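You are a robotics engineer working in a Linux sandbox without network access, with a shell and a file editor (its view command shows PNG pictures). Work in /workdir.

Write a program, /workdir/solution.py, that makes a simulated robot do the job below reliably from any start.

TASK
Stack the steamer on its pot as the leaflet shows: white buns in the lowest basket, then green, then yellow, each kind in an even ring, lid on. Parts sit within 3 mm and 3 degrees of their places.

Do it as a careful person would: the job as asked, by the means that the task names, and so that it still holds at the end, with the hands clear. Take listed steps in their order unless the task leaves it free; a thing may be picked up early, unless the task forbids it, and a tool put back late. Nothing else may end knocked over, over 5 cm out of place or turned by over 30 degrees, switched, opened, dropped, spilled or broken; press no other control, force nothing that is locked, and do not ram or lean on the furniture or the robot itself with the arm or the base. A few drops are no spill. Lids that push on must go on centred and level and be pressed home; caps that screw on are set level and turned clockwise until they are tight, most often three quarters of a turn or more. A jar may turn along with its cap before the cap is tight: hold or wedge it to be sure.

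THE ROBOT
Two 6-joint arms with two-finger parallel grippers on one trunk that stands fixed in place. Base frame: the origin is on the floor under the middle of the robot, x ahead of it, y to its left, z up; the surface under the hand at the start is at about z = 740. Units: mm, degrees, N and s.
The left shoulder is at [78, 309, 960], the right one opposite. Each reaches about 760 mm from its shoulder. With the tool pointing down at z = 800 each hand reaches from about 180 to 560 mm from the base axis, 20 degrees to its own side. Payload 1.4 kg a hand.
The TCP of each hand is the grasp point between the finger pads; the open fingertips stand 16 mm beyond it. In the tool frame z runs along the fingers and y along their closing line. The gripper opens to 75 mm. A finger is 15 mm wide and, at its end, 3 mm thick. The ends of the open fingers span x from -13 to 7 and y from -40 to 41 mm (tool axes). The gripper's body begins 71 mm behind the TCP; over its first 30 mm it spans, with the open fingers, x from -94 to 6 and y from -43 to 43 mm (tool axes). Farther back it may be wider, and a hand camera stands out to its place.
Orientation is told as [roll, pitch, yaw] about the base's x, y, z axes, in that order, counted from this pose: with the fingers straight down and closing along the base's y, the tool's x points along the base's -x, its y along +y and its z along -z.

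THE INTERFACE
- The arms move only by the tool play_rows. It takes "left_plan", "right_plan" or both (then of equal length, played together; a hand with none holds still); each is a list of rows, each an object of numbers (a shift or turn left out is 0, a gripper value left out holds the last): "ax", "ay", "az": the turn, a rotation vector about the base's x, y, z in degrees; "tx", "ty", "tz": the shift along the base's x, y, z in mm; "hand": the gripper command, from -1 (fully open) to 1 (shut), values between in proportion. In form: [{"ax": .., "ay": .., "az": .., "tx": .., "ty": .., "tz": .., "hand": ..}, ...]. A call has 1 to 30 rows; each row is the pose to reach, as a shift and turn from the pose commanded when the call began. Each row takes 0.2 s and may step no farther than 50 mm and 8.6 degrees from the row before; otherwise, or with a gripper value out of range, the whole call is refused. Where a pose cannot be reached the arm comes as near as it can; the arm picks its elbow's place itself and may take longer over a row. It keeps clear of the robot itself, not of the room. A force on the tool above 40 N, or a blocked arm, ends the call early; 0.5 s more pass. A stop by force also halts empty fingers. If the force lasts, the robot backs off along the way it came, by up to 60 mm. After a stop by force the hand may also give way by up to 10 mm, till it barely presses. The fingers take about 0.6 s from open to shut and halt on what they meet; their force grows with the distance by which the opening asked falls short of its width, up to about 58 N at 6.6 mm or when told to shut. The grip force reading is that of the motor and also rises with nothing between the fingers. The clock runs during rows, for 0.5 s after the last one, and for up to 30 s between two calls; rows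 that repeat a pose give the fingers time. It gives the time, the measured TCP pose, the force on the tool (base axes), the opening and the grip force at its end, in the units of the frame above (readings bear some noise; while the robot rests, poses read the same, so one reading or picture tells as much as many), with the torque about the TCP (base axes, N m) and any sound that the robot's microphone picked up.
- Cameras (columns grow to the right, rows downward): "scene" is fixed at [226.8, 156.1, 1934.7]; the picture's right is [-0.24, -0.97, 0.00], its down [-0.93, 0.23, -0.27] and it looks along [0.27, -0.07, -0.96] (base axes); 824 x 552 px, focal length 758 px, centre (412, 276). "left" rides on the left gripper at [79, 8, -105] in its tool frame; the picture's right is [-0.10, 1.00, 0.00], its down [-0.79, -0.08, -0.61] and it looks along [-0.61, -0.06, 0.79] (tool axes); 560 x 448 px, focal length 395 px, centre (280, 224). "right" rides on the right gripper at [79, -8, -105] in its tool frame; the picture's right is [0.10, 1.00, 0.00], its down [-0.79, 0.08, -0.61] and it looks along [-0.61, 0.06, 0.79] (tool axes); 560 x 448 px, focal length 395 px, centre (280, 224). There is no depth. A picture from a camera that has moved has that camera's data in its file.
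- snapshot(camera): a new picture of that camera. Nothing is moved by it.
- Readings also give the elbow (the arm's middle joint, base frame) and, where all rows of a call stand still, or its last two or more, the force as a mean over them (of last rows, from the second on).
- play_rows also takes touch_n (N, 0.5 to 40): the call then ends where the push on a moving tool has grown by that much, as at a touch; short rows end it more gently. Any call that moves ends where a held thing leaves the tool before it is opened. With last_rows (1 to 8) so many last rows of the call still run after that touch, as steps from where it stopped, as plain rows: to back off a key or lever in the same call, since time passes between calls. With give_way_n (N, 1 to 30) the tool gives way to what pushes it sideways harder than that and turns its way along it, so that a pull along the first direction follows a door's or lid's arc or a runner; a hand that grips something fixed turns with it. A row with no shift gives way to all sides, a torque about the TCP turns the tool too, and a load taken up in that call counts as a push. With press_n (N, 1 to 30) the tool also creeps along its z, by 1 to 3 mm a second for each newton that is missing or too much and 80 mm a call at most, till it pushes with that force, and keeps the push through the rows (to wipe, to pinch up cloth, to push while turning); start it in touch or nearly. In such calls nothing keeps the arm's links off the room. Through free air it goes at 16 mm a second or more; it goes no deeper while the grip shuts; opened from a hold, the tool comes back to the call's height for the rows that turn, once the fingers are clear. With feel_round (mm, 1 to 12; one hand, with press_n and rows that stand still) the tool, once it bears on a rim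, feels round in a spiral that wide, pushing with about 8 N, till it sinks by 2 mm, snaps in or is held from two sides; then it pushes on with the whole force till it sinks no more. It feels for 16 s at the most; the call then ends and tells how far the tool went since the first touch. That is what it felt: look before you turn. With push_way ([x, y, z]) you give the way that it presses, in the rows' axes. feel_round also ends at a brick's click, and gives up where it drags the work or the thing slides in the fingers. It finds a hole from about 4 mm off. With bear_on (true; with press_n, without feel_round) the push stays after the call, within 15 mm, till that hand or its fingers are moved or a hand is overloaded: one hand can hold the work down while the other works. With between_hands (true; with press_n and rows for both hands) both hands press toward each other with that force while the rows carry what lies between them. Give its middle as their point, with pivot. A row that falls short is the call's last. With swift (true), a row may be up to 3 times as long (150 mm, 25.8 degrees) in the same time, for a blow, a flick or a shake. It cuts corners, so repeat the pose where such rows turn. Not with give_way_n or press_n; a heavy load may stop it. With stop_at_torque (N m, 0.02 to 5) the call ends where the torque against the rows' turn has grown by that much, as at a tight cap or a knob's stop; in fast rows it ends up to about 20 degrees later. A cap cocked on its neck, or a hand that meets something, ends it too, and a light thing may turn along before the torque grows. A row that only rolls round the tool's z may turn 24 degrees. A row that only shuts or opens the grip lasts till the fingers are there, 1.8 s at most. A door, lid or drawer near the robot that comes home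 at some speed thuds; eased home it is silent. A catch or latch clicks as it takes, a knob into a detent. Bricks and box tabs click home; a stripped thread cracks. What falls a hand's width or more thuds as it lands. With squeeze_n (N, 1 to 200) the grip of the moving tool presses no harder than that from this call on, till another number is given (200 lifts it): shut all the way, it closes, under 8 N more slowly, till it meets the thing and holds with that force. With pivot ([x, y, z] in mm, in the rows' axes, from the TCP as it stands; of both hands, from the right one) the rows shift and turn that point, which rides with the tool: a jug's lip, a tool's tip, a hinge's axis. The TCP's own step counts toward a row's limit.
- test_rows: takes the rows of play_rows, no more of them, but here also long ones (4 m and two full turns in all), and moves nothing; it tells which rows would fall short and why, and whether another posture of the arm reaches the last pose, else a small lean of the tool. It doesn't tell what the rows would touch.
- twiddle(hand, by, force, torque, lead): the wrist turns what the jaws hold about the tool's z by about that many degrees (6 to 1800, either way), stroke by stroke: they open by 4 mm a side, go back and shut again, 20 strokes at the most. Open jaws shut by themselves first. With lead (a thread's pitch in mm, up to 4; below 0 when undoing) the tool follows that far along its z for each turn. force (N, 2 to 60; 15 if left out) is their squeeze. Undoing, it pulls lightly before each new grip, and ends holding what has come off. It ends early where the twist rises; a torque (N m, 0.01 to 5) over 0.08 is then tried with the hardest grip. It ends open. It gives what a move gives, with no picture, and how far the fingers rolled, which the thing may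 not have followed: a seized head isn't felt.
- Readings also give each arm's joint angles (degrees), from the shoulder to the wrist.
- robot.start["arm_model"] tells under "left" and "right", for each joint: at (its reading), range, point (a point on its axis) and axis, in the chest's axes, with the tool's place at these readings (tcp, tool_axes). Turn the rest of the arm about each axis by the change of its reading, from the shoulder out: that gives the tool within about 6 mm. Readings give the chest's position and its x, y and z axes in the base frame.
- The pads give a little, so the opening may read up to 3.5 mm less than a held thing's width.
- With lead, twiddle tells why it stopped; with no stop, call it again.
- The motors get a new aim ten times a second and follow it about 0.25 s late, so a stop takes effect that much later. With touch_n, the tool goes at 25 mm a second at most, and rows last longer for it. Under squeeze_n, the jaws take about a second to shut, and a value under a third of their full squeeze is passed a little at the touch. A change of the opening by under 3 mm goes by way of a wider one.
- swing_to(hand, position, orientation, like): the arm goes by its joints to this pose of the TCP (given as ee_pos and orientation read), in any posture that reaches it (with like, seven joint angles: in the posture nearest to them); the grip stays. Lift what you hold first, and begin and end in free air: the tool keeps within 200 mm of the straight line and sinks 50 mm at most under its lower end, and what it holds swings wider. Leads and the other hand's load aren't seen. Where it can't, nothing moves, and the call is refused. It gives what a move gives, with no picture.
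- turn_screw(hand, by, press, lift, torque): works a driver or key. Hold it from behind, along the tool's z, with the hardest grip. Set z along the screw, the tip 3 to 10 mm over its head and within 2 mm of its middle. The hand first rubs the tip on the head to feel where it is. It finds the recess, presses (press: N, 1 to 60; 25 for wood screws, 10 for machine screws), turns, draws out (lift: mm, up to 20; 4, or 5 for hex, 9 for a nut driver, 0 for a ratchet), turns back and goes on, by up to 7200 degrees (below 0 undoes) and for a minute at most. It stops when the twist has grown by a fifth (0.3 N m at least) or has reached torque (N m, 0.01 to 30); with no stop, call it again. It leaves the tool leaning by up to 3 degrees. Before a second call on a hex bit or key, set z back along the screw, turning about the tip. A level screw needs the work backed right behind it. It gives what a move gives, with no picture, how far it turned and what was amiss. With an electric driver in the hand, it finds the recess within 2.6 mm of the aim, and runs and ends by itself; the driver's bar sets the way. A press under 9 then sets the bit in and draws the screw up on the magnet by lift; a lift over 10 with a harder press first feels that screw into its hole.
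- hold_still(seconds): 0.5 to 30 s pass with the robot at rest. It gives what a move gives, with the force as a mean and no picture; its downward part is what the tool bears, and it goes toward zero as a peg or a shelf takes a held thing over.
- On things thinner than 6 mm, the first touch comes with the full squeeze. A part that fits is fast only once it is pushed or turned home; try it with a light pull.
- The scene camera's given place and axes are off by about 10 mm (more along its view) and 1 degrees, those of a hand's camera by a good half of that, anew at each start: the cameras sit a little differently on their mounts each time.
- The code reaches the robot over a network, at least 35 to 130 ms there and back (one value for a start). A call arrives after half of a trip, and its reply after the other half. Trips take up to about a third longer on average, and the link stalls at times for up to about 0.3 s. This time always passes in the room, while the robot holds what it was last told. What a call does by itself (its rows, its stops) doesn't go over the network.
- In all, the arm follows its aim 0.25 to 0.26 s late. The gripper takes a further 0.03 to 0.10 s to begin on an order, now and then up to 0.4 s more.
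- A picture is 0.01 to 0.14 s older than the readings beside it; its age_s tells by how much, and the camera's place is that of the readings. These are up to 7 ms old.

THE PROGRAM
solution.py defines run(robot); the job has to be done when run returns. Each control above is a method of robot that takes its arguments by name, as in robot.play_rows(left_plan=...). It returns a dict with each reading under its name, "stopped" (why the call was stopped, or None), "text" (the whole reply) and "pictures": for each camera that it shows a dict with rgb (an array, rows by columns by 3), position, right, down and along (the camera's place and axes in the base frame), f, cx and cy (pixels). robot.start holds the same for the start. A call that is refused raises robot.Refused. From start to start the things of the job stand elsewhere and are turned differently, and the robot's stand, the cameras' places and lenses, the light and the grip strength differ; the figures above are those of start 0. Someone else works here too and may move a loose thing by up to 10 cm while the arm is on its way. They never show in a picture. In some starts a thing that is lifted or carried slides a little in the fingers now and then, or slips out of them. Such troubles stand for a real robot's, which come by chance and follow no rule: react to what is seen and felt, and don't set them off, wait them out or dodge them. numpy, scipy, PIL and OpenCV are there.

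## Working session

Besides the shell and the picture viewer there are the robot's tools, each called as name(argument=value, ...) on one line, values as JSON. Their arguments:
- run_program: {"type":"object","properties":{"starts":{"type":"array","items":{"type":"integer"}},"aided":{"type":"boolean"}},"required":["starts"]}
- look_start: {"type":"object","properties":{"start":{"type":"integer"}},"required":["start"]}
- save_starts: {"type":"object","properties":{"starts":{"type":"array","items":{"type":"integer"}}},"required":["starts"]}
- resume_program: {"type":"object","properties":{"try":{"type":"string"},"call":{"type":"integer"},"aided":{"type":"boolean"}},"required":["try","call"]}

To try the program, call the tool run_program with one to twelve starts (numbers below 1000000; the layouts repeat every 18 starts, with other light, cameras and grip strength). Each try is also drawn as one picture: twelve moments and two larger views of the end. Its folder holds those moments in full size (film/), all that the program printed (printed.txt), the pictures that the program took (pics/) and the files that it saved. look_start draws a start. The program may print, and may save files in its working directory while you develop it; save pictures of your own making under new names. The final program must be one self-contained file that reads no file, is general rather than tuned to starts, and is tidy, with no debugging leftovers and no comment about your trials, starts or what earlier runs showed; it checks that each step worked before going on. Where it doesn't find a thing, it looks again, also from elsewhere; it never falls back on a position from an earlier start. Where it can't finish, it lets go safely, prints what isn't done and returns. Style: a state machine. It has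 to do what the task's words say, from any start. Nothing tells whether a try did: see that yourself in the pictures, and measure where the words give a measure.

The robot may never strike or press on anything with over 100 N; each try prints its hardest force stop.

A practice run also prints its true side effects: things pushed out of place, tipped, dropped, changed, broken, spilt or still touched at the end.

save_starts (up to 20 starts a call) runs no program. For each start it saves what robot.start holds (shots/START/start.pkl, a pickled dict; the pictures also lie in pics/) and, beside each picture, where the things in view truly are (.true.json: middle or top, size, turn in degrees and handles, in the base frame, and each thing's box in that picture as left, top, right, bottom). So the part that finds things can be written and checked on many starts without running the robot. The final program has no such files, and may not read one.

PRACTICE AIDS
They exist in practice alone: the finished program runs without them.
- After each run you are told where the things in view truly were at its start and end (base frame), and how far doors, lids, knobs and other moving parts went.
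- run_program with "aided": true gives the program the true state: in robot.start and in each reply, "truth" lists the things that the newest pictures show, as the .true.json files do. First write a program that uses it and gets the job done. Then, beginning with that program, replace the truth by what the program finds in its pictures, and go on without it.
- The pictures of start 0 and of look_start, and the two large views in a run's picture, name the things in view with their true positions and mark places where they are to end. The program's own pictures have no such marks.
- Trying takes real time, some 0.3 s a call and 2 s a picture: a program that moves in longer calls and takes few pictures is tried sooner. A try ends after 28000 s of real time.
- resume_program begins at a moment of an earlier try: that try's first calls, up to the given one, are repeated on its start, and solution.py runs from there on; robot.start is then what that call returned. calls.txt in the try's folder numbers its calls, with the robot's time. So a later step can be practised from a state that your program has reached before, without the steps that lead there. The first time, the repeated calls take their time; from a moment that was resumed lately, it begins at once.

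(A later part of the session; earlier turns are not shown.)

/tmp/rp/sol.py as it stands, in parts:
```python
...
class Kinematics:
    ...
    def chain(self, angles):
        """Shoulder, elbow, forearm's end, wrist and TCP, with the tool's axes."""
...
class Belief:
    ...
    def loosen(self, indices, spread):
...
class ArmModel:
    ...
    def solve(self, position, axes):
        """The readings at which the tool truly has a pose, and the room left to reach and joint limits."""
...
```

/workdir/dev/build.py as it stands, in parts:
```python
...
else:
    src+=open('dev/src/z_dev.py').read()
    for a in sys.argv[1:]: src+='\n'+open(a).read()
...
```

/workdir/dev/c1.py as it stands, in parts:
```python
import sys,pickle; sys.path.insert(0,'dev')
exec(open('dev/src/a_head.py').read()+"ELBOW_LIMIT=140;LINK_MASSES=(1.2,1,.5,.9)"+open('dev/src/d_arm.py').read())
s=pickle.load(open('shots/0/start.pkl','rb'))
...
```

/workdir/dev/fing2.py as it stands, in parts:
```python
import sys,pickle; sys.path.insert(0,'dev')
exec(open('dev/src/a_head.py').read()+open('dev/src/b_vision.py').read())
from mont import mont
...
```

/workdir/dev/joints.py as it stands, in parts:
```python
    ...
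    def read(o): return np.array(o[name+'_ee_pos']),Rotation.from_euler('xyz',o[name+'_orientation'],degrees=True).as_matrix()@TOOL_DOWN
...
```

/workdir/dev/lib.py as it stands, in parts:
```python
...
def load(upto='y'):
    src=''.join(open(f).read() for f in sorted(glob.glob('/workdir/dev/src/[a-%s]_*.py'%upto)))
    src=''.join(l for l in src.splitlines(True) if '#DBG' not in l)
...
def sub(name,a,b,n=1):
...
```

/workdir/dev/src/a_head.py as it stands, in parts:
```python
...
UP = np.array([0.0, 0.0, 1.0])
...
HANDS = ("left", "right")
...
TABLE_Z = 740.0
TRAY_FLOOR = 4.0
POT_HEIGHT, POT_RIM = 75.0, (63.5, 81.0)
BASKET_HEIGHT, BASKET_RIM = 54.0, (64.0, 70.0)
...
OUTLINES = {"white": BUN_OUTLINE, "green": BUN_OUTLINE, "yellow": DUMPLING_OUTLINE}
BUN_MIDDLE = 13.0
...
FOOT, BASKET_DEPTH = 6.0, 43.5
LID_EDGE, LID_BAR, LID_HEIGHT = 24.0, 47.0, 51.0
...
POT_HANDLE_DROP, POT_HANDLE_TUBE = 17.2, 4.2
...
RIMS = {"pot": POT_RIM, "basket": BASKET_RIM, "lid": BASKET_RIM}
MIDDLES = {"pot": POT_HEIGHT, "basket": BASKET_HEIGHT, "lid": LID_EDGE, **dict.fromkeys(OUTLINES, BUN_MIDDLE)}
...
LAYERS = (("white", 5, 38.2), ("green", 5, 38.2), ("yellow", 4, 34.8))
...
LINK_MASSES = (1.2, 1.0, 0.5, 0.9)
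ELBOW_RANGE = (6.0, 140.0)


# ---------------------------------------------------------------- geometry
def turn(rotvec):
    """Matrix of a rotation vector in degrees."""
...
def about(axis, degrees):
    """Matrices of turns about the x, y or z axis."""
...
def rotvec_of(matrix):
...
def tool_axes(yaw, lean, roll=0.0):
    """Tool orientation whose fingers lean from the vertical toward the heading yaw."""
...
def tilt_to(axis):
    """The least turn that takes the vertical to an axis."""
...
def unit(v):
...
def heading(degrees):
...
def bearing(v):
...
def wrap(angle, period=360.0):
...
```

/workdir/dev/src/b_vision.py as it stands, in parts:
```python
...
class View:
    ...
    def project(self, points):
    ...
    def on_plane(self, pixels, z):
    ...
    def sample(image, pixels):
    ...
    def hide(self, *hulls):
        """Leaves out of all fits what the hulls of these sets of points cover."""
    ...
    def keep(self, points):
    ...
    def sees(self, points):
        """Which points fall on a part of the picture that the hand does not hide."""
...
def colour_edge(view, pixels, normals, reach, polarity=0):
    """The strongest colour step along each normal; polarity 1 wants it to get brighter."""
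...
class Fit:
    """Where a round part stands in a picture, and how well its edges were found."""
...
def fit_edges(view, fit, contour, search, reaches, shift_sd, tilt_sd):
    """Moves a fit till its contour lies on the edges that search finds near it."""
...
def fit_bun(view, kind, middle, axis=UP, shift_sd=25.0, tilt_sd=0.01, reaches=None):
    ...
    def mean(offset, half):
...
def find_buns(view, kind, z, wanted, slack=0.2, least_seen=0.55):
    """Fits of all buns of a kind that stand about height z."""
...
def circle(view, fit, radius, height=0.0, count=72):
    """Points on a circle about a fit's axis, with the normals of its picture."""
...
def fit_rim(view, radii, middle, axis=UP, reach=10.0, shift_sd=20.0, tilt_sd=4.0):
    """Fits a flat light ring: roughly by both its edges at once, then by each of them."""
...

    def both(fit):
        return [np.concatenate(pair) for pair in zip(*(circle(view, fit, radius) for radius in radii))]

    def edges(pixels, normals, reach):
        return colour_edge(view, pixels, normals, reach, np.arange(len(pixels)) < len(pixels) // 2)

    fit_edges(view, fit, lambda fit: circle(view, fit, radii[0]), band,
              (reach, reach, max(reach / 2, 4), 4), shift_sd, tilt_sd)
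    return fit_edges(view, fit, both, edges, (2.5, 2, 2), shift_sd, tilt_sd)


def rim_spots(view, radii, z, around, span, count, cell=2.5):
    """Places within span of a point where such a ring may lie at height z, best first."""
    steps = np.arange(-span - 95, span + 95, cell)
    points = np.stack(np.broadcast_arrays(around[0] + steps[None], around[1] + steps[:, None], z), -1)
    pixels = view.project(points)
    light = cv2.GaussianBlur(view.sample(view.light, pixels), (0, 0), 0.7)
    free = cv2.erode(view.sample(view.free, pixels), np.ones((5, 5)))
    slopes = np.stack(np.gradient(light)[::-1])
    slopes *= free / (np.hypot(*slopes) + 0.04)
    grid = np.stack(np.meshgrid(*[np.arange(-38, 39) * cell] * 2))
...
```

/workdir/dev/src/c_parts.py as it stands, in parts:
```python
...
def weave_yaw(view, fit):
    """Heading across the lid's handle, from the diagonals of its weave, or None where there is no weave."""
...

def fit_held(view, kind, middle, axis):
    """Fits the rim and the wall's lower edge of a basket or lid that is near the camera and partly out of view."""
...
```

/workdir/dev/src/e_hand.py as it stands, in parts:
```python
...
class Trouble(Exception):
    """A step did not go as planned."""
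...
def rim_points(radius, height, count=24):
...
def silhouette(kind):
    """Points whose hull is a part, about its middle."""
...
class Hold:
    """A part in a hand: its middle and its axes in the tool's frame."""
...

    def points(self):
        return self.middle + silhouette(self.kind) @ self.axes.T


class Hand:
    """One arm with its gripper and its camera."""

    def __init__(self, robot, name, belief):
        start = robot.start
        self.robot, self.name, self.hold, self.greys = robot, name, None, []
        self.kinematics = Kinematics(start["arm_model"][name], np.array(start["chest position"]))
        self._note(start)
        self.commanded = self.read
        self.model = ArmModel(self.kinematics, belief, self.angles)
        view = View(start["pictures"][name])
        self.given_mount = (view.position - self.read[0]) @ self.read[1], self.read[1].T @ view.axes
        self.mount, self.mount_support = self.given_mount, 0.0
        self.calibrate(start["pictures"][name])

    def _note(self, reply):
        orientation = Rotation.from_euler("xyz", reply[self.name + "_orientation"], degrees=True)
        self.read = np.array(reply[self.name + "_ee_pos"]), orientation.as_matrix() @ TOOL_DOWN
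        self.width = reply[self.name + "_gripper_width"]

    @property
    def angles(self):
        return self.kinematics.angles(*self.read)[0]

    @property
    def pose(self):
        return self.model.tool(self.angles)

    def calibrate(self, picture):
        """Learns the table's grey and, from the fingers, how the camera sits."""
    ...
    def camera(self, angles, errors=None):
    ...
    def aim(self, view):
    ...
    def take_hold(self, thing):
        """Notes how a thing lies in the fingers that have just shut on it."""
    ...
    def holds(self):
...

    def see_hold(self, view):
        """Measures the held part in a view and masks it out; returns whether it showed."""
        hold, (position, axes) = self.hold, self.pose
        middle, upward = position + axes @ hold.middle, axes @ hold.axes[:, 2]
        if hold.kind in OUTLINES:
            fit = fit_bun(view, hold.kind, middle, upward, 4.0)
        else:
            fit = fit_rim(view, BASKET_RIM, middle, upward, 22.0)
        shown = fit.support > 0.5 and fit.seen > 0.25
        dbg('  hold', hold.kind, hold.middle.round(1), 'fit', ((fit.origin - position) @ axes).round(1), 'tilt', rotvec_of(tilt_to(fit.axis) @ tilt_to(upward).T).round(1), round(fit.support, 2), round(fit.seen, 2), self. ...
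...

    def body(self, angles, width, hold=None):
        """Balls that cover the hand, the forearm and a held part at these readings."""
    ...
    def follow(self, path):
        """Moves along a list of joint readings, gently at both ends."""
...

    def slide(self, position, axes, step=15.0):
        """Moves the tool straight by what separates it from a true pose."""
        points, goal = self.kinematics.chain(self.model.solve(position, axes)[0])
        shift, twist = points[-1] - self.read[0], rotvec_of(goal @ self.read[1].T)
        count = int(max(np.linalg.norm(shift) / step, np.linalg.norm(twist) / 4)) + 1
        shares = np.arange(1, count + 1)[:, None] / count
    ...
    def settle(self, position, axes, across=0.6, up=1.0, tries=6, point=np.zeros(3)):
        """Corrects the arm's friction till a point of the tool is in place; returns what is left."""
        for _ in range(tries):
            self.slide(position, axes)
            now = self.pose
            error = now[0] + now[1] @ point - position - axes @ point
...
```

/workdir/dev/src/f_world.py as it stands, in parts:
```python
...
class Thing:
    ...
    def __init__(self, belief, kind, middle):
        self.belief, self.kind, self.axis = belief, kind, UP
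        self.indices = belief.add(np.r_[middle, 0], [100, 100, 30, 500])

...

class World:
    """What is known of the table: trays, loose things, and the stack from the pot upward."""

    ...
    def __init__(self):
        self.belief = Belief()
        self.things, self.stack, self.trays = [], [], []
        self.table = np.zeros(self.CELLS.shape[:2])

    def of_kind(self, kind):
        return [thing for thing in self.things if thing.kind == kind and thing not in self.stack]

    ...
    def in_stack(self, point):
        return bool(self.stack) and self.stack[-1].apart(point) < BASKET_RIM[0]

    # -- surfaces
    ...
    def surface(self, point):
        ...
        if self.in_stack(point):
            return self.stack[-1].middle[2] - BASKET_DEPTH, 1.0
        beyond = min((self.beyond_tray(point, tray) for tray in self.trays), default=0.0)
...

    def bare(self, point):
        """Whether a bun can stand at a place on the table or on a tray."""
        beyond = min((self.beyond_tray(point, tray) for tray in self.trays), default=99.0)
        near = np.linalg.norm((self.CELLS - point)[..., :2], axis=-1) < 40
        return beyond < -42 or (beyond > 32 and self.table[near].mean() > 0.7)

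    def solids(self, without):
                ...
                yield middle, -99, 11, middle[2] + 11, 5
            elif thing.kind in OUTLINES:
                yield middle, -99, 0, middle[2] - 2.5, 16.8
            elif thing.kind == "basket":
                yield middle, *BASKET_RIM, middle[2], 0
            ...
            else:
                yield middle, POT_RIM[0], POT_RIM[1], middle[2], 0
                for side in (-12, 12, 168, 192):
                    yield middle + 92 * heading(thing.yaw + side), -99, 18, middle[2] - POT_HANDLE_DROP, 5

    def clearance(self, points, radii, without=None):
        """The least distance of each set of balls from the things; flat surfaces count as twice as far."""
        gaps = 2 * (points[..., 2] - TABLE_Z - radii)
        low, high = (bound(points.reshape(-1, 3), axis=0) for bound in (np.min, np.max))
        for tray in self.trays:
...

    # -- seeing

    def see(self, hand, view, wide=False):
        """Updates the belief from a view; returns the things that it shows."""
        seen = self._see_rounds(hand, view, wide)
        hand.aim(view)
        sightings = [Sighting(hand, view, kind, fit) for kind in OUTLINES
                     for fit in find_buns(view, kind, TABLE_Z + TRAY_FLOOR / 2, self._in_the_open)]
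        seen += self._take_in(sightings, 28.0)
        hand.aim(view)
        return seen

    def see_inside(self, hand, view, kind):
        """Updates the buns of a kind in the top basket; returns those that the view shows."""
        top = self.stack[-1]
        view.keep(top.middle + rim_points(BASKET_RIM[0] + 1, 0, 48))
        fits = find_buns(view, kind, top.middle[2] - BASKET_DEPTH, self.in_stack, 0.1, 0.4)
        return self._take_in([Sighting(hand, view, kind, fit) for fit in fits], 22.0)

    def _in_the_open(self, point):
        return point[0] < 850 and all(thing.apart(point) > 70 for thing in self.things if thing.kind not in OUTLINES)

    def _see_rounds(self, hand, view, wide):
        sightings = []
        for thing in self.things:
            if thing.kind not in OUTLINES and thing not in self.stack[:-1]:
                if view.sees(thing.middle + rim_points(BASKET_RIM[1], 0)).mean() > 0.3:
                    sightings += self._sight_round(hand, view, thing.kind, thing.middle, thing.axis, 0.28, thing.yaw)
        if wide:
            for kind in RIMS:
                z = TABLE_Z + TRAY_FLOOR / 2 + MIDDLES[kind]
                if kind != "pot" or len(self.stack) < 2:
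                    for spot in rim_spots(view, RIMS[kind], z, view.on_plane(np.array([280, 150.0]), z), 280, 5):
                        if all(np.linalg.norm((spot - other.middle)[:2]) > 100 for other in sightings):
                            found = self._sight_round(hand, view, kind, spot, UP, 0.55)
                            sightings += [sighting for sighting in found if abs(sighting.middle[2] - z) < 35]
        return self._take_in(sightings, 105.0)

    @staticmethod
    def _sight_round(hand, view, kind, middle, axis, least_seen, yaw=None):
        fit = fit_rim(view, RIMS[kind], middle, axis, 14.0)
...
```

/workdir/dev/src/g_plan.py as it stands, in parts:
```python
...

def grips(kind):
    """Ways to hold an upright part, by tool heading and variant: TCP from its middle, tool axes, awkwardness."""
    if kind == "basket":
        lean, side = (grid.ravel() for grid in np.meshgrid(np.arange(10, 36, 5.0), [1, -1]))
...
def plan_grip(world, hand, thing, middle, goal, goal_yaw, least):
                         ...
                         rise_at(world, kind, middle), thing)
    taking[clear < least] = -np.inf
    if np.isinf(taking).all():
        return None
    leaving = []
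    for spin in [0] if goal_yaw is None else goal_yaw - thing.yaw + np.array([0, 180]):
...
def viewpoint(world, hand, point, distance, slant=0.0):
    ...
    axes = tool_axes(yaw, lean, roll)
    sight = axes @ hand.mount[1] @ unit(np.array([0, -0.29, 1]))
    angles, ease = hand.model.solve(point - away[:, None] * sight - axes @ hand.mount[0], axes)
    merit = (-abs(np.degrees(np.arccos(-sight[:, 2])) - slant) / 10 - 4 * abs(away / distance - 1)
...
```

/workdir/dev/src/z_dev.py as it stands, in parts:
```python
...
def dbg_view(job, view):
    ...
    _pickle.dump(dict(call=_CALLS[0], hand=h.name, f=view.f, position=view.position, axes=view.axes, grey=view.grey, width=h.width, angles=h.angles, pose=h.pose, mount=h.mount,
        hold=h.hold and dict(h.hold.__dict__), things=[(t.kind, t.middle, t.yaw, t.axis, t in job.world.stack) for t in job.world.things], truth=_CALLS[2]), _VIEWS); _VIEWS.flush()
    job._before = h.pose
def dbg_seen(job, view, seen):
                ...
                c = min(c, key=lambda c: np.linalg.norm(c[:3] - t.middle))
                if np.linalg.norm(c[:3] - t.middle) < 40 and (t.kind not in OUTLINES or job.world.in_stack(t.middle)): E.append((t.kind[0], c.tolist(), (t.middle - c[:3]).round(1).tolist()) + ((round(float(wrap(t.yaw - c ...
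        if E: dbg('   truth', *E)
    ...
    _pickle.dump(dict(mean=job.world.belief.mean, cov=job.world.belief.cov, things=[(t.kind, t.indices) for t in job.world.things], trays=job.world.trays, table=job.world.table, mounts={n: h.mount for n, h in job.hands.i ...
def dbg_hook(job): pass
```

```bash
cd /workdir; python3 - <<'E'
import sys; sys.path.insert(0,'/workdir/dev')
from lib import *
p='/workdir/dev/src/e_hand.py'; s=open(p).read()
a=s.index('    def see_hold'); b=s.index('    def body')
s=s[:a]+'''    def see_hold(self, view):
        """Measures the held part in a view and masks it out; returns whether it showed."""
        view.position, view.axes = self.mount
        shown = self.hold.measure(view)
        view.hide(self.hold.points())
        self.aim(view)
        return shown

'''+s[b:]
s=s.replace('''    def points(self):
        return self.middle + silhouette(self.kind) @ self.axes.T
''','''    def points(self):
        return self.middle + silhouette(self.kind) @ self.axes.T

    def measure(self, view):
        """Updates the hold from a view posed in the tool's frame; returns whether the part showed."""
        return self._measure_bun(view) if self.kind in OUTLINES else self._measure_round(view)

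    def _measure_bun(self, view):
        fit = fit_bun(view, self.kind, self.middle, self.axes[:, 2], 4.0)
        dbg('  hold', self.kind, self.middle.round(1), 'fit', fit.origin.round(1), round(fit.support, 2), round(fit.seen, 2))  #DBG
        if fit.support < 0.5 or fit.seen < 0.25:
            return False
        sight, change = fit.origin - view.position, fit.origin - self.middle
        noise = (np.linalg.inv(fit.information[:3, :3] + 1e-3 * np.eye(3)) + np.outer(sight, sight) * 0.01 ** 2
                 + 0.04 * np.eye(3))
        if change @ np.linalg.solve(self.cov + noise, change) > 12:
            self.cov = self.cov + np.diag([25.0, 1.0, 25.0])
        gain = self.cov @ np.linalg.inv(self.cov + noise)
        self.middle, self.cov = self.middle + gain @ change, self.cov - gain @ self.cov + 0.1 * np.eye(3)
        return True

    def _measure_round(self, view):
        fit = fit_held(view, self.kind, self.middle, self.axes[:, 2])
        dbg('  hold', self.kind, self.middle.round(1), 'fit', fit.origin.round(1), 'tilt', np.degrees(fit.axis - self.axes[:, 2]).round(1), round(fit.support, 2), round(fit.seen, 2))  #DBG
        if fit.support < 0.55:
            return False
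        level = tilt_to(fit.axis)
        yaw, before = YAW_FINDERS[self.kind](view, fit), bearing(self.axes[:, 0] @ level)
        dbg('  hold yaw', None if yaw is None else round(wrap(yaw - before, 180), 1))  #DBG
        self.middle = fit.origin
        self.axes = level @ about(2, before + (0 if yaw is None else wrap(yaw - before, 180)))
        return True
''')
s=s.replace('''        if thing.kind in OUTLINES:
            middle[1] = 0
        self.hold = Hold(thing.kind, middle, axes.T @ tilt_to(thing.axis) @ about(2, thing.yaw), self.width)''','''        middle[1] = np.sign(middle[1]) * (BASKET_RIM[1] - 3.2) if thing.kind == "basket" else 0.0
        self.hold = Hold(thing.kind, middle, axes.T @ tilt_to(thing.axis) @ about(2, thing.yaw), self.width)''')
s=s.replace('''    def slide(self, position, axes, step=15.0):
        """Moves the tool straight by what separates it from a true pose."""
        points, goal = self.kinematics.chain(self.model.solve(position, axes)[0])
        shift, twist = points[-1] - self.read[0], rotvec_of(goal @ self.read[1].T)
''','''    def slide(self, position, axes, step=15.0, gain=1.0):
        """Moves the tool straight by what separates it from a true pose."""
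        points, goal = self.kinematics.chain(self.model.solve(position, axes)[0])
        shift, twist = gain * (points[-1] - self.read[0]), gain * rotvec_of(goal @ self.read[1].T)
''')
s=s.replace('''        for _ in range(tries):
            self.slide(position, axes)
''','''        for attempt in range(tries):
            self.slide(position, axes, gain=0.75 if attempt else 1.0)
''')
open(p,'w').write(s)
sub('c_parts.py','''def fit_held(''','''YAW_FINDERS = {"pot": pot_yaw, "basket": slat_yaw, "lid": weave_yaw}


def fit_held(''')

p='/workdir/dev/src/f_world.py'; s=open(p).read()
a=s.index('class World:')
head=s[:a]; s=s[a:]
s=s.replace('''    """What is known of the table: trays, loose things, and the stack from the pot upward."""''','''    """What is known of the table: trays, loose things, and the top part of the stack."""''')
s=s.replace('''        self.things, self.stack, self.trays = [], [], []
''','''        self.things, self.trays = [], []
        self.top, self.layers = None, 0
''')
s=s.replace('''thing.kind == kind and thing not in self.stack]''','''thing.kind == kind and thing is not self.top]''')
s=s.replace('''        return bool(self.stack) and self.stack[-1].apart(point) < BASKET_RIM[0]
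''','''        return self.top is not None and self.top.apart(point) < BASKET_RIM[0]

    def pile_on(self, thing):
        """Makes a part the top of the stack and forgets what it covers."""
        self.things = [other for other in self.things if other is thing or not self.in_stack(other.middle)]
        self.top, self.layers = thing, self.layers + 1
''')
s=s.replace('return self.stack[-1].middle[2] - BASKET_DEPTH, 1.0','return self.top.middle[2] - BASKET_DEPTH, 1.0')
s=s.replace('''    def bare(self, point):
        """Whether a bun can stand at a place on the table or on a tray."""
        beyond = min((self.beyond_tray(point, tray) for tray in self.trays), default=99.0)
        near = np.linalg.norm((self.CELLS - point)[..., :2], axis=-1) < 40
        return beyond < -42 or (beyond > 32 and self.table[near].mean() > 0.7)
''','''    def bare(self, point, radius):
        """Whether a part of some radius can stand at a place on the table or on a tray."""
        beyond = min((self.beyond_tray(point, tray) for tray in self.trays), default=np.inf)
        near = np.linalg.norm((self.CELLS - point)[..., :2], axis=-1) < radius + 23
        return beyond < -radius - 22 or (beyond > radius + 15 and self.table[near].mean() > 0.7)
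''')
s=s.replace('''            else:
                yield middle, POT_RIM[0], POT_RIM[1], middle[2], 0
                for side in (-12, 12, 168, 192):
                    yield middle + 92 * heading(thing.yaw + side), -99, 18, middle[2] - POT_HANDLE_DROP, 5
''','''            if thing.kind == "pot" or thing is self.top:
                yield middle, *POT_RIM, TABLE_Z + POT_HEIGHT, 0
                for side in (-12, 12, 168, 192):
                    yield middle + 92 * heading(thing.yaw + side), -99, 18, TABLE_Z + POT_HEIGHT - POT_HANDLE_DROP, 5
''')
s=s.replace('''        gaps = 2 * (points[..., 2] - TABLE_Z - radii)
''','''        trunk = outside(points[..., 0] - TRUNK_FRONT, abs(points[..., 1]) - TRUNK_SIDE) - radii
        gaps = np.minimum(trunk, 2 * (points[..., 2] - TABLE_Z - radii))
''')
s=s[:s.index('    # -- seeing')]+'''    # -- seeing

    def see(self, hand, view, wide=False):
        """Updates the belief from a view; returns the things that it shows."""
        sightings = []
        for thing in self.things:
            if thing.kind in RIMS and view.sees(thing.middle + rim_points(BASKET_RIM[1], 0)).mean() > 0.3:
                sightings += self._sight_known(hand, view, thing)
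        if wide:
            sightings += self._sight_others(hand, view, sightings)
        seen = self._take_in(sightings, 105.0)
        hand.aim(view)

        def in_the_open(point):
            return (140 < point[0] < 850 and np.linalg.norm(point - view.position) < 650
                    and all(thing.apart(point) > 70 for thing in self.things if thing.kind in RIMS))

        seen += self._take_in([Sighting(hand, view, kind, fit) for kind in OUTLINES
                               for fit in find_buns(view, kind, TABLE_Z + TRAY_FLOOR / 2, in_the_open)], 28.0)
        hand.aim(view)
        return seen

    def see_inside(self, hand, view, kind):
        """Updates the buns of a kind in the top basket; returns those that the view shows."""
        view.keep(self.top.middle + rim_points(BASKET_RIM[0] + 1, 0, 48))
        fits = find_buns(view, kind, self.top.middle[2] - BASKET_DEPTH, self.in_stack, 0.1, 0.4)
        return self._take_in([Sighting(hand, view, kind, fit) for fit in fits], 22.0)

    def glimpse_top(self, hand, view):
        """Whether the short arc of the stack's rim that a held part leaves in view is where it should be."""
        top = self.top
        fit = fit_rim_edges(view, RIMS[top.kind], Fit(top.middle, UP), (5, 4, 2.5, 2), 1.5, 0.1)
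        dbg('  glimpse', (fit.origin - top.middle).round(1), round(fit.support, 2), round(fit.seen, 2))  #DBG
        return fit.seen < 0.04 or (fit.support > 0.55 and Sighting(hand, view, top.kind, fit).correct(top))

    @staticmethod
    def _rim(view, kind, middle, axis, least_seen):
        fit = fit_rim(view, RIMS[kind], middle, axis, 14.0)
        if fit.seen < least_seen or fit.support < 0.74:
            return None
        rim = circle(view, fit, np.mean(RIMS[kind]))[0]
        yellow = np.median(view.sample(view.colours, view.project(rim))[view.sees(rim), 2])
        return fit if (yellow < 0.11) == (kind == "pot") else None

    def _sight_known(self, hand, view, thing):
        fit = self._rim(view, thing.kind, thing.middle, thing.axis, 0.28)
        if fit is None or abs(fit.origin[2] - thing.middle[2]) > 20:
            return []
        return [Sighting(hand, view, thing.kind, fit, YAW_FINDERS[thing.kind](view, fit))]

    def _sight_others(self, hand, view, known):
        """Searches the whole view for the stack's top, for baskets and for the lid."""
        top = (self.top.kind, self.top.middle[2]) if self.top else ("pot", TABLE_Z + POT_HEIGHT)
        found = []
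        for kind, z in [top] + [(kind, TABLE_Z + TRAY_FLOOR / 2 + MIDDLES[kind]) for kind in ("basket", "lid")]:
            for spot in rim_spots(view, RIMS[kind], z, view.on_plane(np.array([280, 150.0]), z), 280, 5):
                if any(np.linalg.norm((spot - other.middle)[:2]) < 100 for other in known + found):
                    continue
                fit = self._rim(view, kind, spot, UP, 0.5)
                if fit and abs(fit.origin[2] - z) < 35 and (kind == "lid") == (weave_yaw(view, fit) is not None):
                    found.append(Sighting(hand, view, kind, fit, YAW_FINDERS[kind](view, fit)))
        return found

    def _take_in(self, sightings, same_within):
        """Matches sightings with known things, the nearest first; the others are moved or new things."""
        seen, doubtful = [], []

        def nearest(sighting):
            middle = sighting.middle
            return min(((np.linalg.norm((thing.middle - middle) * [1, 1, 2]), index)
                        for index, thing in enumerate(self.things)
                        if thing.kind == sighting.kind and thing not in seen), default=(np.inf, 0))

        while sightings:
            sighting = min(sightings, key=nearest)
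            sightings.remove(sighting)
            distance, index = nearest(sighting)
            if distance < max(same_within, 60) and sighting.correct(self.things[index]):
                seen.append(self.things[index])
            else:
                doubtful.append(sighting)
        for sighting in doubtful:
            distance, index = nearest(sighting)
            known = distance < same_within
            thing = self.things[index] if known else self.add(sighting.kind, sighting.middle)
            if known:
                self.belief.loosen(thing.indices, [30, 30, 0 if thing is self.top else 5, distance])
            if self._place(thing, sighting) or known:
                seen.append(thing)
            else:
                self.things.remove(thing)
        return seen

    def _place(self, thing, sighting):
        """Sets a new or moved thing by a sighting; returns whether such a thing can be there."""
        tilted = sighting.upward[2] < np.cos(np.radians(1.5)) and self.trays and thing.kind in ("basket", "lid")
        thing.axis = sighting.upward if tilted and thing is not self.top else UP
        if not sighting.correct(thing):
            return False
        if thing.kind == "pot":
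            return thing.stands_at(TABLE_Z, 0.3)
        if thing.axis[2] < 1 or (thing.kind in RIMS and self.in_stack(thing.middle)):
            return True
        return thing.stands_at(*self.surface(thing.middle))
'''
open(p,'w').write(head+s)
sub('a_head.py','ELBOW_RANGE = (6.0, 140.0)\n','ELBOW_RANGE = (6.0, 140.0)\nTRUNK_FRONT, TRUNK_SIDE = 70.0, 170.0\n')
sub('b_vision.py','''    def both(fit):
        return [np.concatenate(pair) for pair in zip(*(circle(view, fit, radius) for radius in radii))]

    def edges(pixels, normals, reach):
        return colour_edge(view, pixels, normals, reach, np.arange(len(pixels)) < len(pixels) // 2)

    fit_edges(view, fit, lambda fit: circle(view, fit, radii[0]), band,
              (reach, reach, max(reach / 2, 4), 4), shift_sd, tilt_sd)
    return fit_edges(view, fit, both, edges, (2.5, 2, 2), shift_sd, tilt_sd)
''','''    fit_edges(view, fit, lambda fit: circle(view, fit, radii[0]), band,
              (reach, reach, max(reach / 2, 4), 4), shift_sd, tilt_sd)
    return fit_rim_edges(view, radii, fit, (2.5, 2, 2), shift_sd, tilt_sd)


def fit_rim_edges(view, radii, fit, reaches, shift_sd, tilt_sd):
    def both(fit):
        return [np.concatenate(pair) for pair in zip(*(circle(view, fit, radius) for radius in radii))]

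    def edges(pixels, normals, reach):
        return colour_edge(view, pixels, normals, reach, np.arange(len(pixels)) < len(pixels) // 2)

    return fit_edges(view, fit, both, edges, reaches, shift_sd, tilt_sd)
''')

sub('g_plan.py','''def grips(kind):
    """Ways to hold an upright part, by tool heading and variant: TCP from its middle, tool axes, awkwardness."""
''','''def grips(kind, yaw):
    """Ways to hold an upright part, by tool heading and variant: TCP from its middle, tool axes, awkwardness."""
    if kind == "lid":
        lean, roll = (grid.ravel() for grid in np.meshgrid(np.arange(-15, 31, 5.0), np.arange(-40, 41, 5.0)))
        axes = tool_axes(yaw + np.array([[90.0], [-90.0]]), lean, roll)
        return (LID_BAR - LID_EDGE) * UP - axes @ [-2.5, 0, 7], axes, 0.03 * abs(lean) + 0.03 * abs(roll)
''')
sub('g_plan.py','grips(kind)\n','grips(kind, thing.yaw)\n')
sub('g_plan.py','''    taking[clear < least] = -np.inf
''','''    taking[clear < least] = -np.inf
    for failed in thing.failed_grips:
        taking -= 5 * (np.einsum("...ij,ij", tilt @ axes, failed) > 2.7)
''')
sub('f_world.py','''        self.belief, self.kind, self.axis = belief, kind, UP
''','''        self.belief, self.kind, self.axis, self.failed_grips = belief, kind, UP, []
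''')
sub('g_plan.py','''    sight = axes @ hand.mount[1] @ unit(np.array([0, -0.29, 1]))
''','''    aside = -0.3 * np.sign(hand.hold.middle[1]) if hand.hold and hand.hold.kind == "basket" else 0.0
    sight = axes @ hand.mount[1] @ unit(np.array([aside, -0.29, 1]))
''')
E
cat > dev/src/h_job.py <<'E'


# ---------------------------------------------------------------- the job

PARKING = {"left": (22.0, 280.0, 1000.0, 5.0), "right": (-22.0, 280.0, 1000.0, 5.0)}
SURVEY = ((-22, 210, 1000, -3), (-22, 370, 990, 22), (24, 300, 1000, 10), (24, 380, 990, 27), (36, 220, 1000, -3))
BUN_TOLERANCE, CENTRE_TOLERANCE, YAW_TOLERANCE = 1.7, 2.0, 1.3
MOST_SETBACKS = 8


class Goal:
    """Where a part is to go: a place that follows the stack, or a fixed one on the table."""

    def __init__(self, kind, offset, base=None, yaw=None):
        self.kind, self.offset, self.base, self.turned = kind, np.array(offset, float), base, yaw

    @property
    def middle(self):
        return self.offset if self.base is None else self.base.middle + about(2, self.base.yaw) @ self.offset

    @property
    def yaw(self):
        return None if self.turned is None else self.base.yaw + self.turned


class Job:
    """The state machine. Each state is a method that returns the next one."""

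    def __init__(self, robot):
        self.world = World()
        self.hands = {name: Hand(robot, name, self.world.belief) for name in HANDS}
        self.hand = self.hands["left"]
        self.thing = self.goal = self.grip = self.yaw = None
        self.setbacks = 0
        self.pot_in_top = np.zeros(3)

    def run(self):
        state = self.survey
        while state:
            dbg('STATE', state.__name__)  #DBG
            try:
                state = state()
            except Trouble as trouble:
                dbg('TROUBLE', trouble)  #DBG
                state = self.recover

    # -- moving and looking

    def use(self, name):
        """Makes a hand the working one, with the other out of its way."""
        if self.hand.name != name:
            self.park()
            self.hand = self.hands[name]

    def posture(self, swing, radius, z, lean):
        position = self.hand.kinematics.base * [1, 1, 0] + radius * heading(swing) + z * UP
        return self.hand.kinematics.angles(position, tool_axes(swing, lean))[0]

    def park(self):
        self.travel(self.posture(*PARKING[self.hand.name]))

    def travel(self, angles):
        path = None if angles is None else route(self.world, self.hand, angles)
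        if path is None:
            raise Trouble("no clear way for the arm")
        if not self.hand.follow(path):
            raise Trouble("the arm was stopped on its way")

    def travel_to(self, position, axes):
        self.travel(self.hand.model.solve(position, axes)[0])

    def view(self):
        """A picture of the working hand, in which what it holds is measured and masked."""
        view = self.hand.view()
        dbg_view(self, view)  #DBG
        if self.hand.hold:
            if not self.hand.holds():
                raise Trouble("the part slipped out")
            self.hand.see_hold(view)
        return view

    def look(self, wide=False, inside=False):
        """Takes a picture with the working hand; returns the things that it shows."""
        hand, world, view = self.hand, self.world, self.view()
        seen = world.see(hand, view, wide)
        if inside and 0 < world.layers <= len(LAYERS) and world.top in seen:
            seen += world.see_inside(hand, view, LAYERS[world.layers - 1][0])
        dbg_seen(self, view, seen)  #DBG
        return seen

    def look_at(self, point, distance, slant, **options):
        self.travel(viewpoint(self.world, self.hand, point, distance, slant))
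        return self.look(**options)

    def lower(self, position, axes, stages, **tolerances):
        """Comes down in stages, correcting the way at each, and settles."""
        for height in stages:
            self.hand.slide(position + height * UP, axes)
        return self.hand.settle(position, axes, **tolerances)

    def placing(self, shift, tilt=np.eye(3)):
        """The tool's pose at which the held part is at its goal, but for a shift and a tilt about its base."""
        hold, goal = self.hand.hold, self.goal
        yaw = self.yaw if goal.yaw is None else self.yaw + wrap(goal.yaw - self.yaw, 180)
        axes = tilt @ about(2, yaw) @ hold.axes.T
        return goal.middle + shift + MIDDLES[hold.kind] * (tilt @ UP - UP) - axes @ hold.middle, axes

    # -- what is to be done next

    def slots(self):
        """The places of the top basket's buns, the nearest to the arm first."""
        top = self.world.top
        kind, count, radius = LAYERS[self.world.layers - 1]
        far = round(-(top.yaw + self.pot_in_top[2]) / 180) * 180 + self.pot_in_top[2]
        goals = [Goal(kind, radius * heading(far + 360 * k / count) + np.r_[self.pot_in_top[:2] / 2, 0]
                      + (BUN_MIDDLE - BASKET_DEPTH) * UP, top) for k in range(count)]
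        return sorted(goals, key=lambda goal: np.linalg.norm(goal.middle - self.hands["left"].kinematics.base))

    def next_goal(self):
        """The first place that is not filled yet and the things that may fill it."""
        world = self.world
        if world.layers:
            slots = self.slots()
            buns = world.of_kind(slots[0].kind)
            astray = [bun for bun in buns if all(bun.apart(slot.middle) > BUN_TOLERANCE for slot in slots)]
            inside = [bun for bun in astray if world.in_stack(bun.middle)]
            empty = [slot for slot in slots if all(bun.apart(slot.middle) > BUN_TOLERANCE for bun in buns)]
            if inside and empty:
                return min(empty, key=lambda slot: inside[0].apart(slot.middle)), inside[:1]
            if empty:
                return empty[0], astray
        kind = "basket" if world.layers < len(LAYERS) else "lid"
        offset = np.r_[np.clip(self.pot_in_top[:2], -0.5, 0.5), MIDDLES[kind] - FOOT]
        goal = Goal(kind, offset, world.top, self.pot_in_top[2])
        return goal, [thing for thing in world.of_kind(kind) if world.in_stack(thing.middle)] or world.of_kind(kind)

    def free_places(self, kind, near, without=None):
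        """Places on the table or a tray with room for a part, the best for the left hand first."""
        world, radius = self.world, 17 if kind in OUTLINES else BASKET_RIM[1]
        spots = world.CELLS[::4, ::4].reshape(-1, 3)
        reach = np.linalg.norm((spots - self.hands["left"].kinematics.base)[:, :2], axis=1)
        room = np.min([other.apart(spots) - (17 if other.kind in OUTLINES else 110 if other is world.top else 72)
                       for other in world.things if other is not without], axis=0) - radius
        cost = abs(reach - 430) / 50 + np.linalg.norm(spots - near, axis=1) / 300 - np.minimum(room, 65) / 20
        places = []
        for spot in spots[room > 12][np.argsort(cost[room > 12])][:500]:
            if len(places) < 14 and all(np.hypot(*(spot - other)[:2]) > 30 for other in places):
                if world.bare(spot, radius):
                    places.append(np.r_[spot[:2], world.surface(spot)[0] + MIDDLES[kind]])
        return places

    def relay(self, thing, goal, least):
        """A hand, a grip and a free place from where the left hand can take the thing on."""
        for place in self.free_places(thing.kind, thing.middle, thing):
            for hand in sorted(self.hands.values(), key=lambda hand: thing.apart(hand.kinematics.base)):
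                grip = plan_grip(self.world, hand, thing, thing.middle, place, None, least)
                if grip and plan_grip(self.world, self.hands["left"], thing, place, goal.middle, goal.yaw, least):
                    return hand.name, grip, Goal(thing.kind, place)
        return None

    # -- states

    def survey(self):
        """Looks over the table with both hands."""
        world, views = self.world, []
        for name in reversed(HANDS):
            self.hand = self.hands[name]
            self.park()
        for name, side in zip(HANDS, (-1, 1)):
            self.use(name)
            for swing, *rest in SURVEY if name == "left" else SURVEY[::-1]:
                self.travel(self.posture(side * swing, *rest))
                view = self.hand.view(calibrating=True)
                dbg_view(self, view)  #DBG
                seen = world.see(self.hand, view, wide=True)
                dbg_seen(self, view, seen)  #DBG
                views.append((self.hand, self.hand.angles, view))
        for hand, angles, view in views:
            view.position, view.axes = hand.camera(angles)
        world.map_surfaces([view for _, _, view in views])
        for thing in world.things:
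            if thing.kind != "pot":
                thing.stands_at(*world.surface(thing.middle))
        dbg_world(self)  #DBG
        return self.measure_pot

    def measure_pot(self):
        """Takes the pot's place and the line of its handles from near by."""
        self.use("left")
        pot = self.world.of_kind("pot")[0]
        for slant in (28, 36, 20, 44):
            seen = self.look_at(pot.middle - 45 * heading(wrap(pot.yaw, 180)), 240, slant)
            if pot in seen and pot.yaw_spread < 100 and slant != 28:
                break
        self.world.top = pot
        dbg_hook(self)  #DBG
        return self.choose

    def choose(self):
        """Picks the next part, the hand and the grip."""
        world, left = self.world, self.hands["left"]
        if world.top.kind == "lid":
            return self.finish
        goal, things = self.next_goal()
        things.sort(key=lambda thing: thing.apart(left.kinematics.base), reverse=goal.kind in OUTLINES)
        for least in (2.5, 1.0, -0.5):
            for thing in things:
                grip = plan_grip(world, left, thing, thing.middle, goal.middle, goal.yaw, least)
                if grip:
                    return self._chosen(thing, "left", grip, goal)
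            for thing in things[::-1]:
                relay = None if world.in_stack(thing.middle) else self.relay(thing, goal, least)
                if relay:
                    return self._chosen(thing, *relay)
        return self.search

    def _chosen(self, thing, name, grip, goal):
        self.use(name)
        self.thing, self.grip, self.goal = thing, grip, goal
        dbg('CHOSEN', name, thing.kind, thing.middle.round(1), 'tool', tool_text(grip[1]), 'goal', goal.middle.round(1), goal.yaw)  #DBG
        return self.take

    def take(self):
        """Looks at the chosen part from just above it, grips it and lifts it."""
        hand, world, thing, (offset, axes) = self.hand, self.world, self.thing, self.grip
        kind, planned, planned_yaw = thing.kind, thing.middle, thing.yaw
        rise = rise_at(world, kind, planned) + (0 if kind in OUTLINES else 20)
        thing.failed_grips.append(axes)
        hand.grip(opening_at(world, kind, planned))
        self.travel_to(planned + offset + rise * UP, axes)
        if thing not in self.look(inside=world.in_stack(planned)):
            return self.inspect
        if thing.apart(planned) > 6 or (kind in RIMS and abs(wrap(thing.yaw - planned_yaw, 180)) > 3):
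            thing.failed_grips.clear()
            return self.choose
        self.lower(thing.middle + offset, axes, (rise / 2, 8), across=1.0)
        dbg_pose(self, 'before grip')  #DBG
        hand.grip(0, squeeze_n=SQUEEZE[kind])
        hand.take_hold(thing)
        dbg_pose(self, 'gripped')  #DBG
        world.things.remove(thing)
        position, axes = hand.pose
        hand.slide(position + rise_at(world, kind, planned) * UP, axes)
        if not hand.holds():
            raise Trouble("the part is not in the hand")
        if kind in RIMS:
            self.view()
        return self.sight_stack if kind == "basket" and self.goal.base else self.carry

    def inspect(self):
        """Looks from farther off for a part that was not where it should be."""
        thing = self.thing
        self.hand.grip(75)
        if thing not in self.look_at(thing.middle, 260, 25, wide=thing.kind in RIMS,
                                     inside=self.world.in_stack(thing.middle)):
            self.world.things.remove(thing)
        self.setbacks += 1
        return self.choose if self.setbacks < MOST_SETBACKS else None

    def sight_stack(self):
        """Looks past the held basket at the top of the stack."""
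        for distance, slant in ((270, 35), (380, 25)):
            if self.world.top in self.look_at(self.world.top.middle, distance, slant, wide=distance > 300):
                return self.carry
        raise Trouble("the stack is not in its place")

    def carry(self):
        """Brings the held part over its place and looks at both."""
        hand, world, goal = self.hand, self.world, self.goal
        self.yaw = plan_set_down(world, hand, goal.middle, goal.yaw)
        if self.yaw is None:
            raise Trouble("the part cannot be set down as it is held")
        self.travel_to(*self.placing(rise_at(world, goal.kind, goal.middle) * UP))
        if goal.kind in OUTLINES or not goal.base:
            self.look()
            return self.set_down
        if not world.glimpse_top(hand, self.view()):
            dbg('GLIMPSE FAILED')  #DBG
        return self.seat

    def set_down(self):
        """Lowers the held part till it nearly stands."""
        rise = rise_at(self.world, self.goal.kind, self.goal.middle)
        error = self.lower(*self.placing(1.0 * UP), (rise / 2, 8), point=self.hand.hold.middle, across=0.6, up=0.9)
        dbg_pose(self, 'set down', error.round(1))  #DBG
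        return self.release

    def seat(self):
        """Dips one side of a part's foot into the rim below, moves it home and levels it."""
        hand, hold = self.hand, self.hand.hold
        position, axes = self.placing(0)
        away = unit((self.goal.middle - (position if hold.kind == "basket" else hand.kinematics.base)) * [1, 1, 0])
        foot = hold.middle - MIDDLES[hold.kind] * hold.axes[:, 2]

        def dipped(tilt, forward, gap):
            lift = BASKET_RIM[1] * np.sin(np.radians(tilt)) + gap
            return self.placing(forward * away + lift * UP, turn(tilt * np.cross(UP, away)))

        for beyond in (0.7, 2.0, 3.3):
            hand.settle(*dipped(6, -3.5, FOOT + 2), point=foot, across=0.7, up=1.5, tries=4)
            dbg_pose(self, 'above seat')  #DBG
            for stage in ((6, -3.5, 0), (6, beyond, 0), (3, beyond, 0), (0, beyond, -1.5)):
                hand.slide(*dipped(*stage))
            position, axes = self.placing(0)
            if hand.pose[0][2] - position[2] > 2.5:
                hand.slide(*dipped(0, beyond, -1.5))
            dbg_pose(self, 'pressed', (hand.pose[0] - position).round(1))  #DBG
            if hand.pose[0][2] - position[2] < 2.5:
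                error = hand.settle(*self.placing(0.5 * UP), point=foot, up=1.5, tries=3)
                dbg_pose(self, 'seated', error.round(1))  #DBG
                break
            hand.slide(*dipped(0, beyond, FOOT + 6))
        return self.release

    def release(self):
        """Opens the fingers a little and draws them up."""
        hand, world, goal, hold = self.hand, self.world, self.goal, self.hand.hold
        position, axes = hand.pose
        hand.grip(OPEN_TO_LEAVE[goal.kind])
        dbg_pose(self, 'released')  #DBG
        hand.hold = None
        self.thing = world.add(goal.kind, position + axes @ hold.middle)
        self.thing.suppose(position + axes @ hold.middle, bearing(axes @ hold.axes[:, 0]))
        hand.slide(position + 12 * UP, axes, 6)
        hand.slide(position + (rise_at(world, goal.kind, goal.middle) + 8) * UP, axes)
        if goal.base is None:
            return self.choose
        return self.check_buns if goal.kind in OUTLINES else self.check_seat

    def check_buns(self):
        """Looks into the top basket till every bun in it has shown."""
        world = self.world
        self.hand.grip(75)
        unseen = [bun for bun in world.of_kind(self.goal.kind) if world.in_stack(bun.middle)]
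        for distance, slant in ((215, 20), (260, 8), (240, 28)):
            seen = self.look_at(world.top.middle - 10 * UP, distance, slant, inside=True)
            dbg('CHECK', self.goal.kind, [(t.middle - min((s.middle for s in self.slots()), key=t.apart)).round(1).tolist() for t in seen if t.kind == self.goal.kind and world.in_stack(t.middle)])  #DBG
            unseen = [bun for bun in unseen if bun not in seen]
            if not unseen:
                return self.choose
        dbg('UNSEEN', [b.middle.round(1) for b in unseen])  #DBG
        world.things = [thing for thing in world.things if thing not in unseen]
        self.setbacks += 1
        return self.choose if self.setbacks < MOST_SETBACKS else None

    def check_seat(self):
        """Looks whether the part just put on the stack lies level, centred and in line."""
        world, thing, goal, below = self.world, self.thing, self.goal, self.world.top
        self.hand.grip(75)
        world.things.remove(below)
        seen = self.look_at(thing.middle - 10 * UP, 215, 20)
        world.things.append(below)
        turned = wrap(thing.yaw - goal.yaw, 180)
        pot = below.middle + about(2, below.yaw) @ np.r_[self.pot_in_top[:2], 0]
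        dbg('CHECK', goal.kind, thing in seen, (thing.middle - goal.middle).round(1), 'from pot', (thing.middle - pot)[:2].round(1), round(turned, 1), thing.axis.round(3))  #DBG
        if (thing in seen and thing.axis[2] == 1 and abs(thing.middle[2] - goal.middle[2]) < 2
                and abs(turned) < YAW_TOLERANCE and thing.apart(pot) < CENTRE_TOLERANCE):
            self.pot_in_top = np.r_[((pot - thing.middle) @ about(2, thing.yaw))[:2], -turned]
            world.pile_on(thing)
        else:
            self.setbacks += 1
        return self.choose if self.setbacks < MOST_SETBACKS else None

    def search(self):
        return None

    def recover(self):
        self.hand.hold = None
        self.hand.grip(60)
        dbg_after(self)  #DBG
        return None

    def finish(self):
        self.park()
        print("The steamer is stacked and filled.")
        return None


def run(robot):
    robot = dbg_robot(robot)  #DBG
    Job(robot).run()
E
python3 - <<'E'
import sys; sys.path.insert(0,'/workdir/dev')
from lib import *
sub('z_dev.py','t in job.world.stack)','t is job.world.top)')
sub('z_dev.py','def dbg_hook(job): pass','def dbg_hook(job): pass\ndef dbg_after(job): pass')
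sub('z_dev.py',"and (t.kind not in OUTLINES or job.world.in_stack(t.middle))","and job.world.in_stack(t.middle)")
E
python3 dev/replay.py runs/008_start11 28 | cut -c1-200 | grep -v thing.*0.0$
```

```text
[0 0 2] STATE survey
[4 7 3]  look left [259. 382. 998.] (22 -2 -1) jump [ 2.4  3.4 -0.9] [-0.1 -2.3  0.1] bbbg
[6 10 4]  look left [403. 438. 994.] (24 23 -2) jump [ 0.2 -1.9  2. ] [-0.8 -0.6  1.9] bl
[8 14 6]  look left [ 332.  178. 1000.] (-22 11 -1) jump [-0.1 -0.2 -1.9] [ 0.2  0.2 -0.1] pgggwwwy
[10 17 7]  look left [404. 140. 993.] (-24 28 -2) jump [-0.7 -6.2 -0.1] [-0.2 -0.1 -1.9] pgywgwgy
[12 21 9]  look left [236. 172. 998.] (-36 -2 -0) jump [-0.3  1.9 -0.4] [0.1 0.1 0.1] pgwggygw
[15 28 10]  look right [ 233. -167.  998.] (34 -2 2) jump [-8.9  6.2 -0.8] [ 2.4 -0.9 -2.2] gygwwgwyy
[17 31 11]  look right [ 404. -145.  995.] (23 28 2) jump [ 5.2 -3.5  2.7] [-0.6 -0.9  1. ] pbgwyygw
[19 34 13]  look right [ 330. -175. 1002.] (23 11 2) jump [-0.3  1.4 -0.2] [-0.1  0.1 -0.1] pyggwgwwgw
[21 38 14]  look right [ 398. -439.  997.] (-23 24 1) jump [0. 0. 0.] [0. 0. 0.] 
[23 42 15]  look right [ 251. -377. 1001.] (-23 -1 2) jump [-1.7  1.5 -0.7] [ 0.1  0.3 -0. ] wwygy
[23 42 16]   thing basket [365.4 383.6 797.8] -1.0
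[23 42 16]   thing basket [368.2 549.8 797.8] 23.9
[23 42 16]   thing basket [532.  379.9 797.8] 49.1
[23 42 16]   thing lid [535.6 545.6 768. ] -1.2
[23 42 16]   thing pot [468.  186.2 815. ] -1.2
[23 42 16]   trays [([425.0, -75.0, 746.0], -1), ([432.0, 448.0, 746.0], 0)]
[23 42 16]   errors left [-0.7, -0.4, 1.0, -2.2, 0.8, -2.0, -0.0, 0.0, 0.0, -0.0, 0.0, -0.0, 0.0, 0.2, 0.4, 0.7, 0.2, -0.7, 4.6, 5.2, 4.8, 0.2, 0.1, -0.2] [  77.6    7.5 -109.9] 0.9375
[23 42 16]   errors right [-1.3, -1.3, -0.1, -1.2, -2.0, -0.1, 0.0, 0.0, 0.0, 0.1, 0.0, -0.0, 0.1, 0.1, 0.3, 0.7, -0.6, -0.3, -6.4, 1.2, -0.8, -0.2, 0.2, 0.2] [  82.7  -11.2 -104.8] 0.96875
[23 42 16] STATE measure_pot
[26 48 16]  look left [404. 194. 928.] (-20 6 -0) jump [ 0.7 -0.4 -0.6] [ 0.   0.1 -0.1] pwggy
[28 51 17]  look left [390. 199. 922.] (-20 13 0) jump [ 0.5 -0.7 -0.3] [-0.   0.  -0.2] pbwggy
[28 51 17] STATE choose
[28 51 18] CHOSEN left basket [366.3 383.7 797.9] tool (0 20 0) goal [468.7 185.8 863. ] -1.3572079033411097
[28 51 18] STATE take
```

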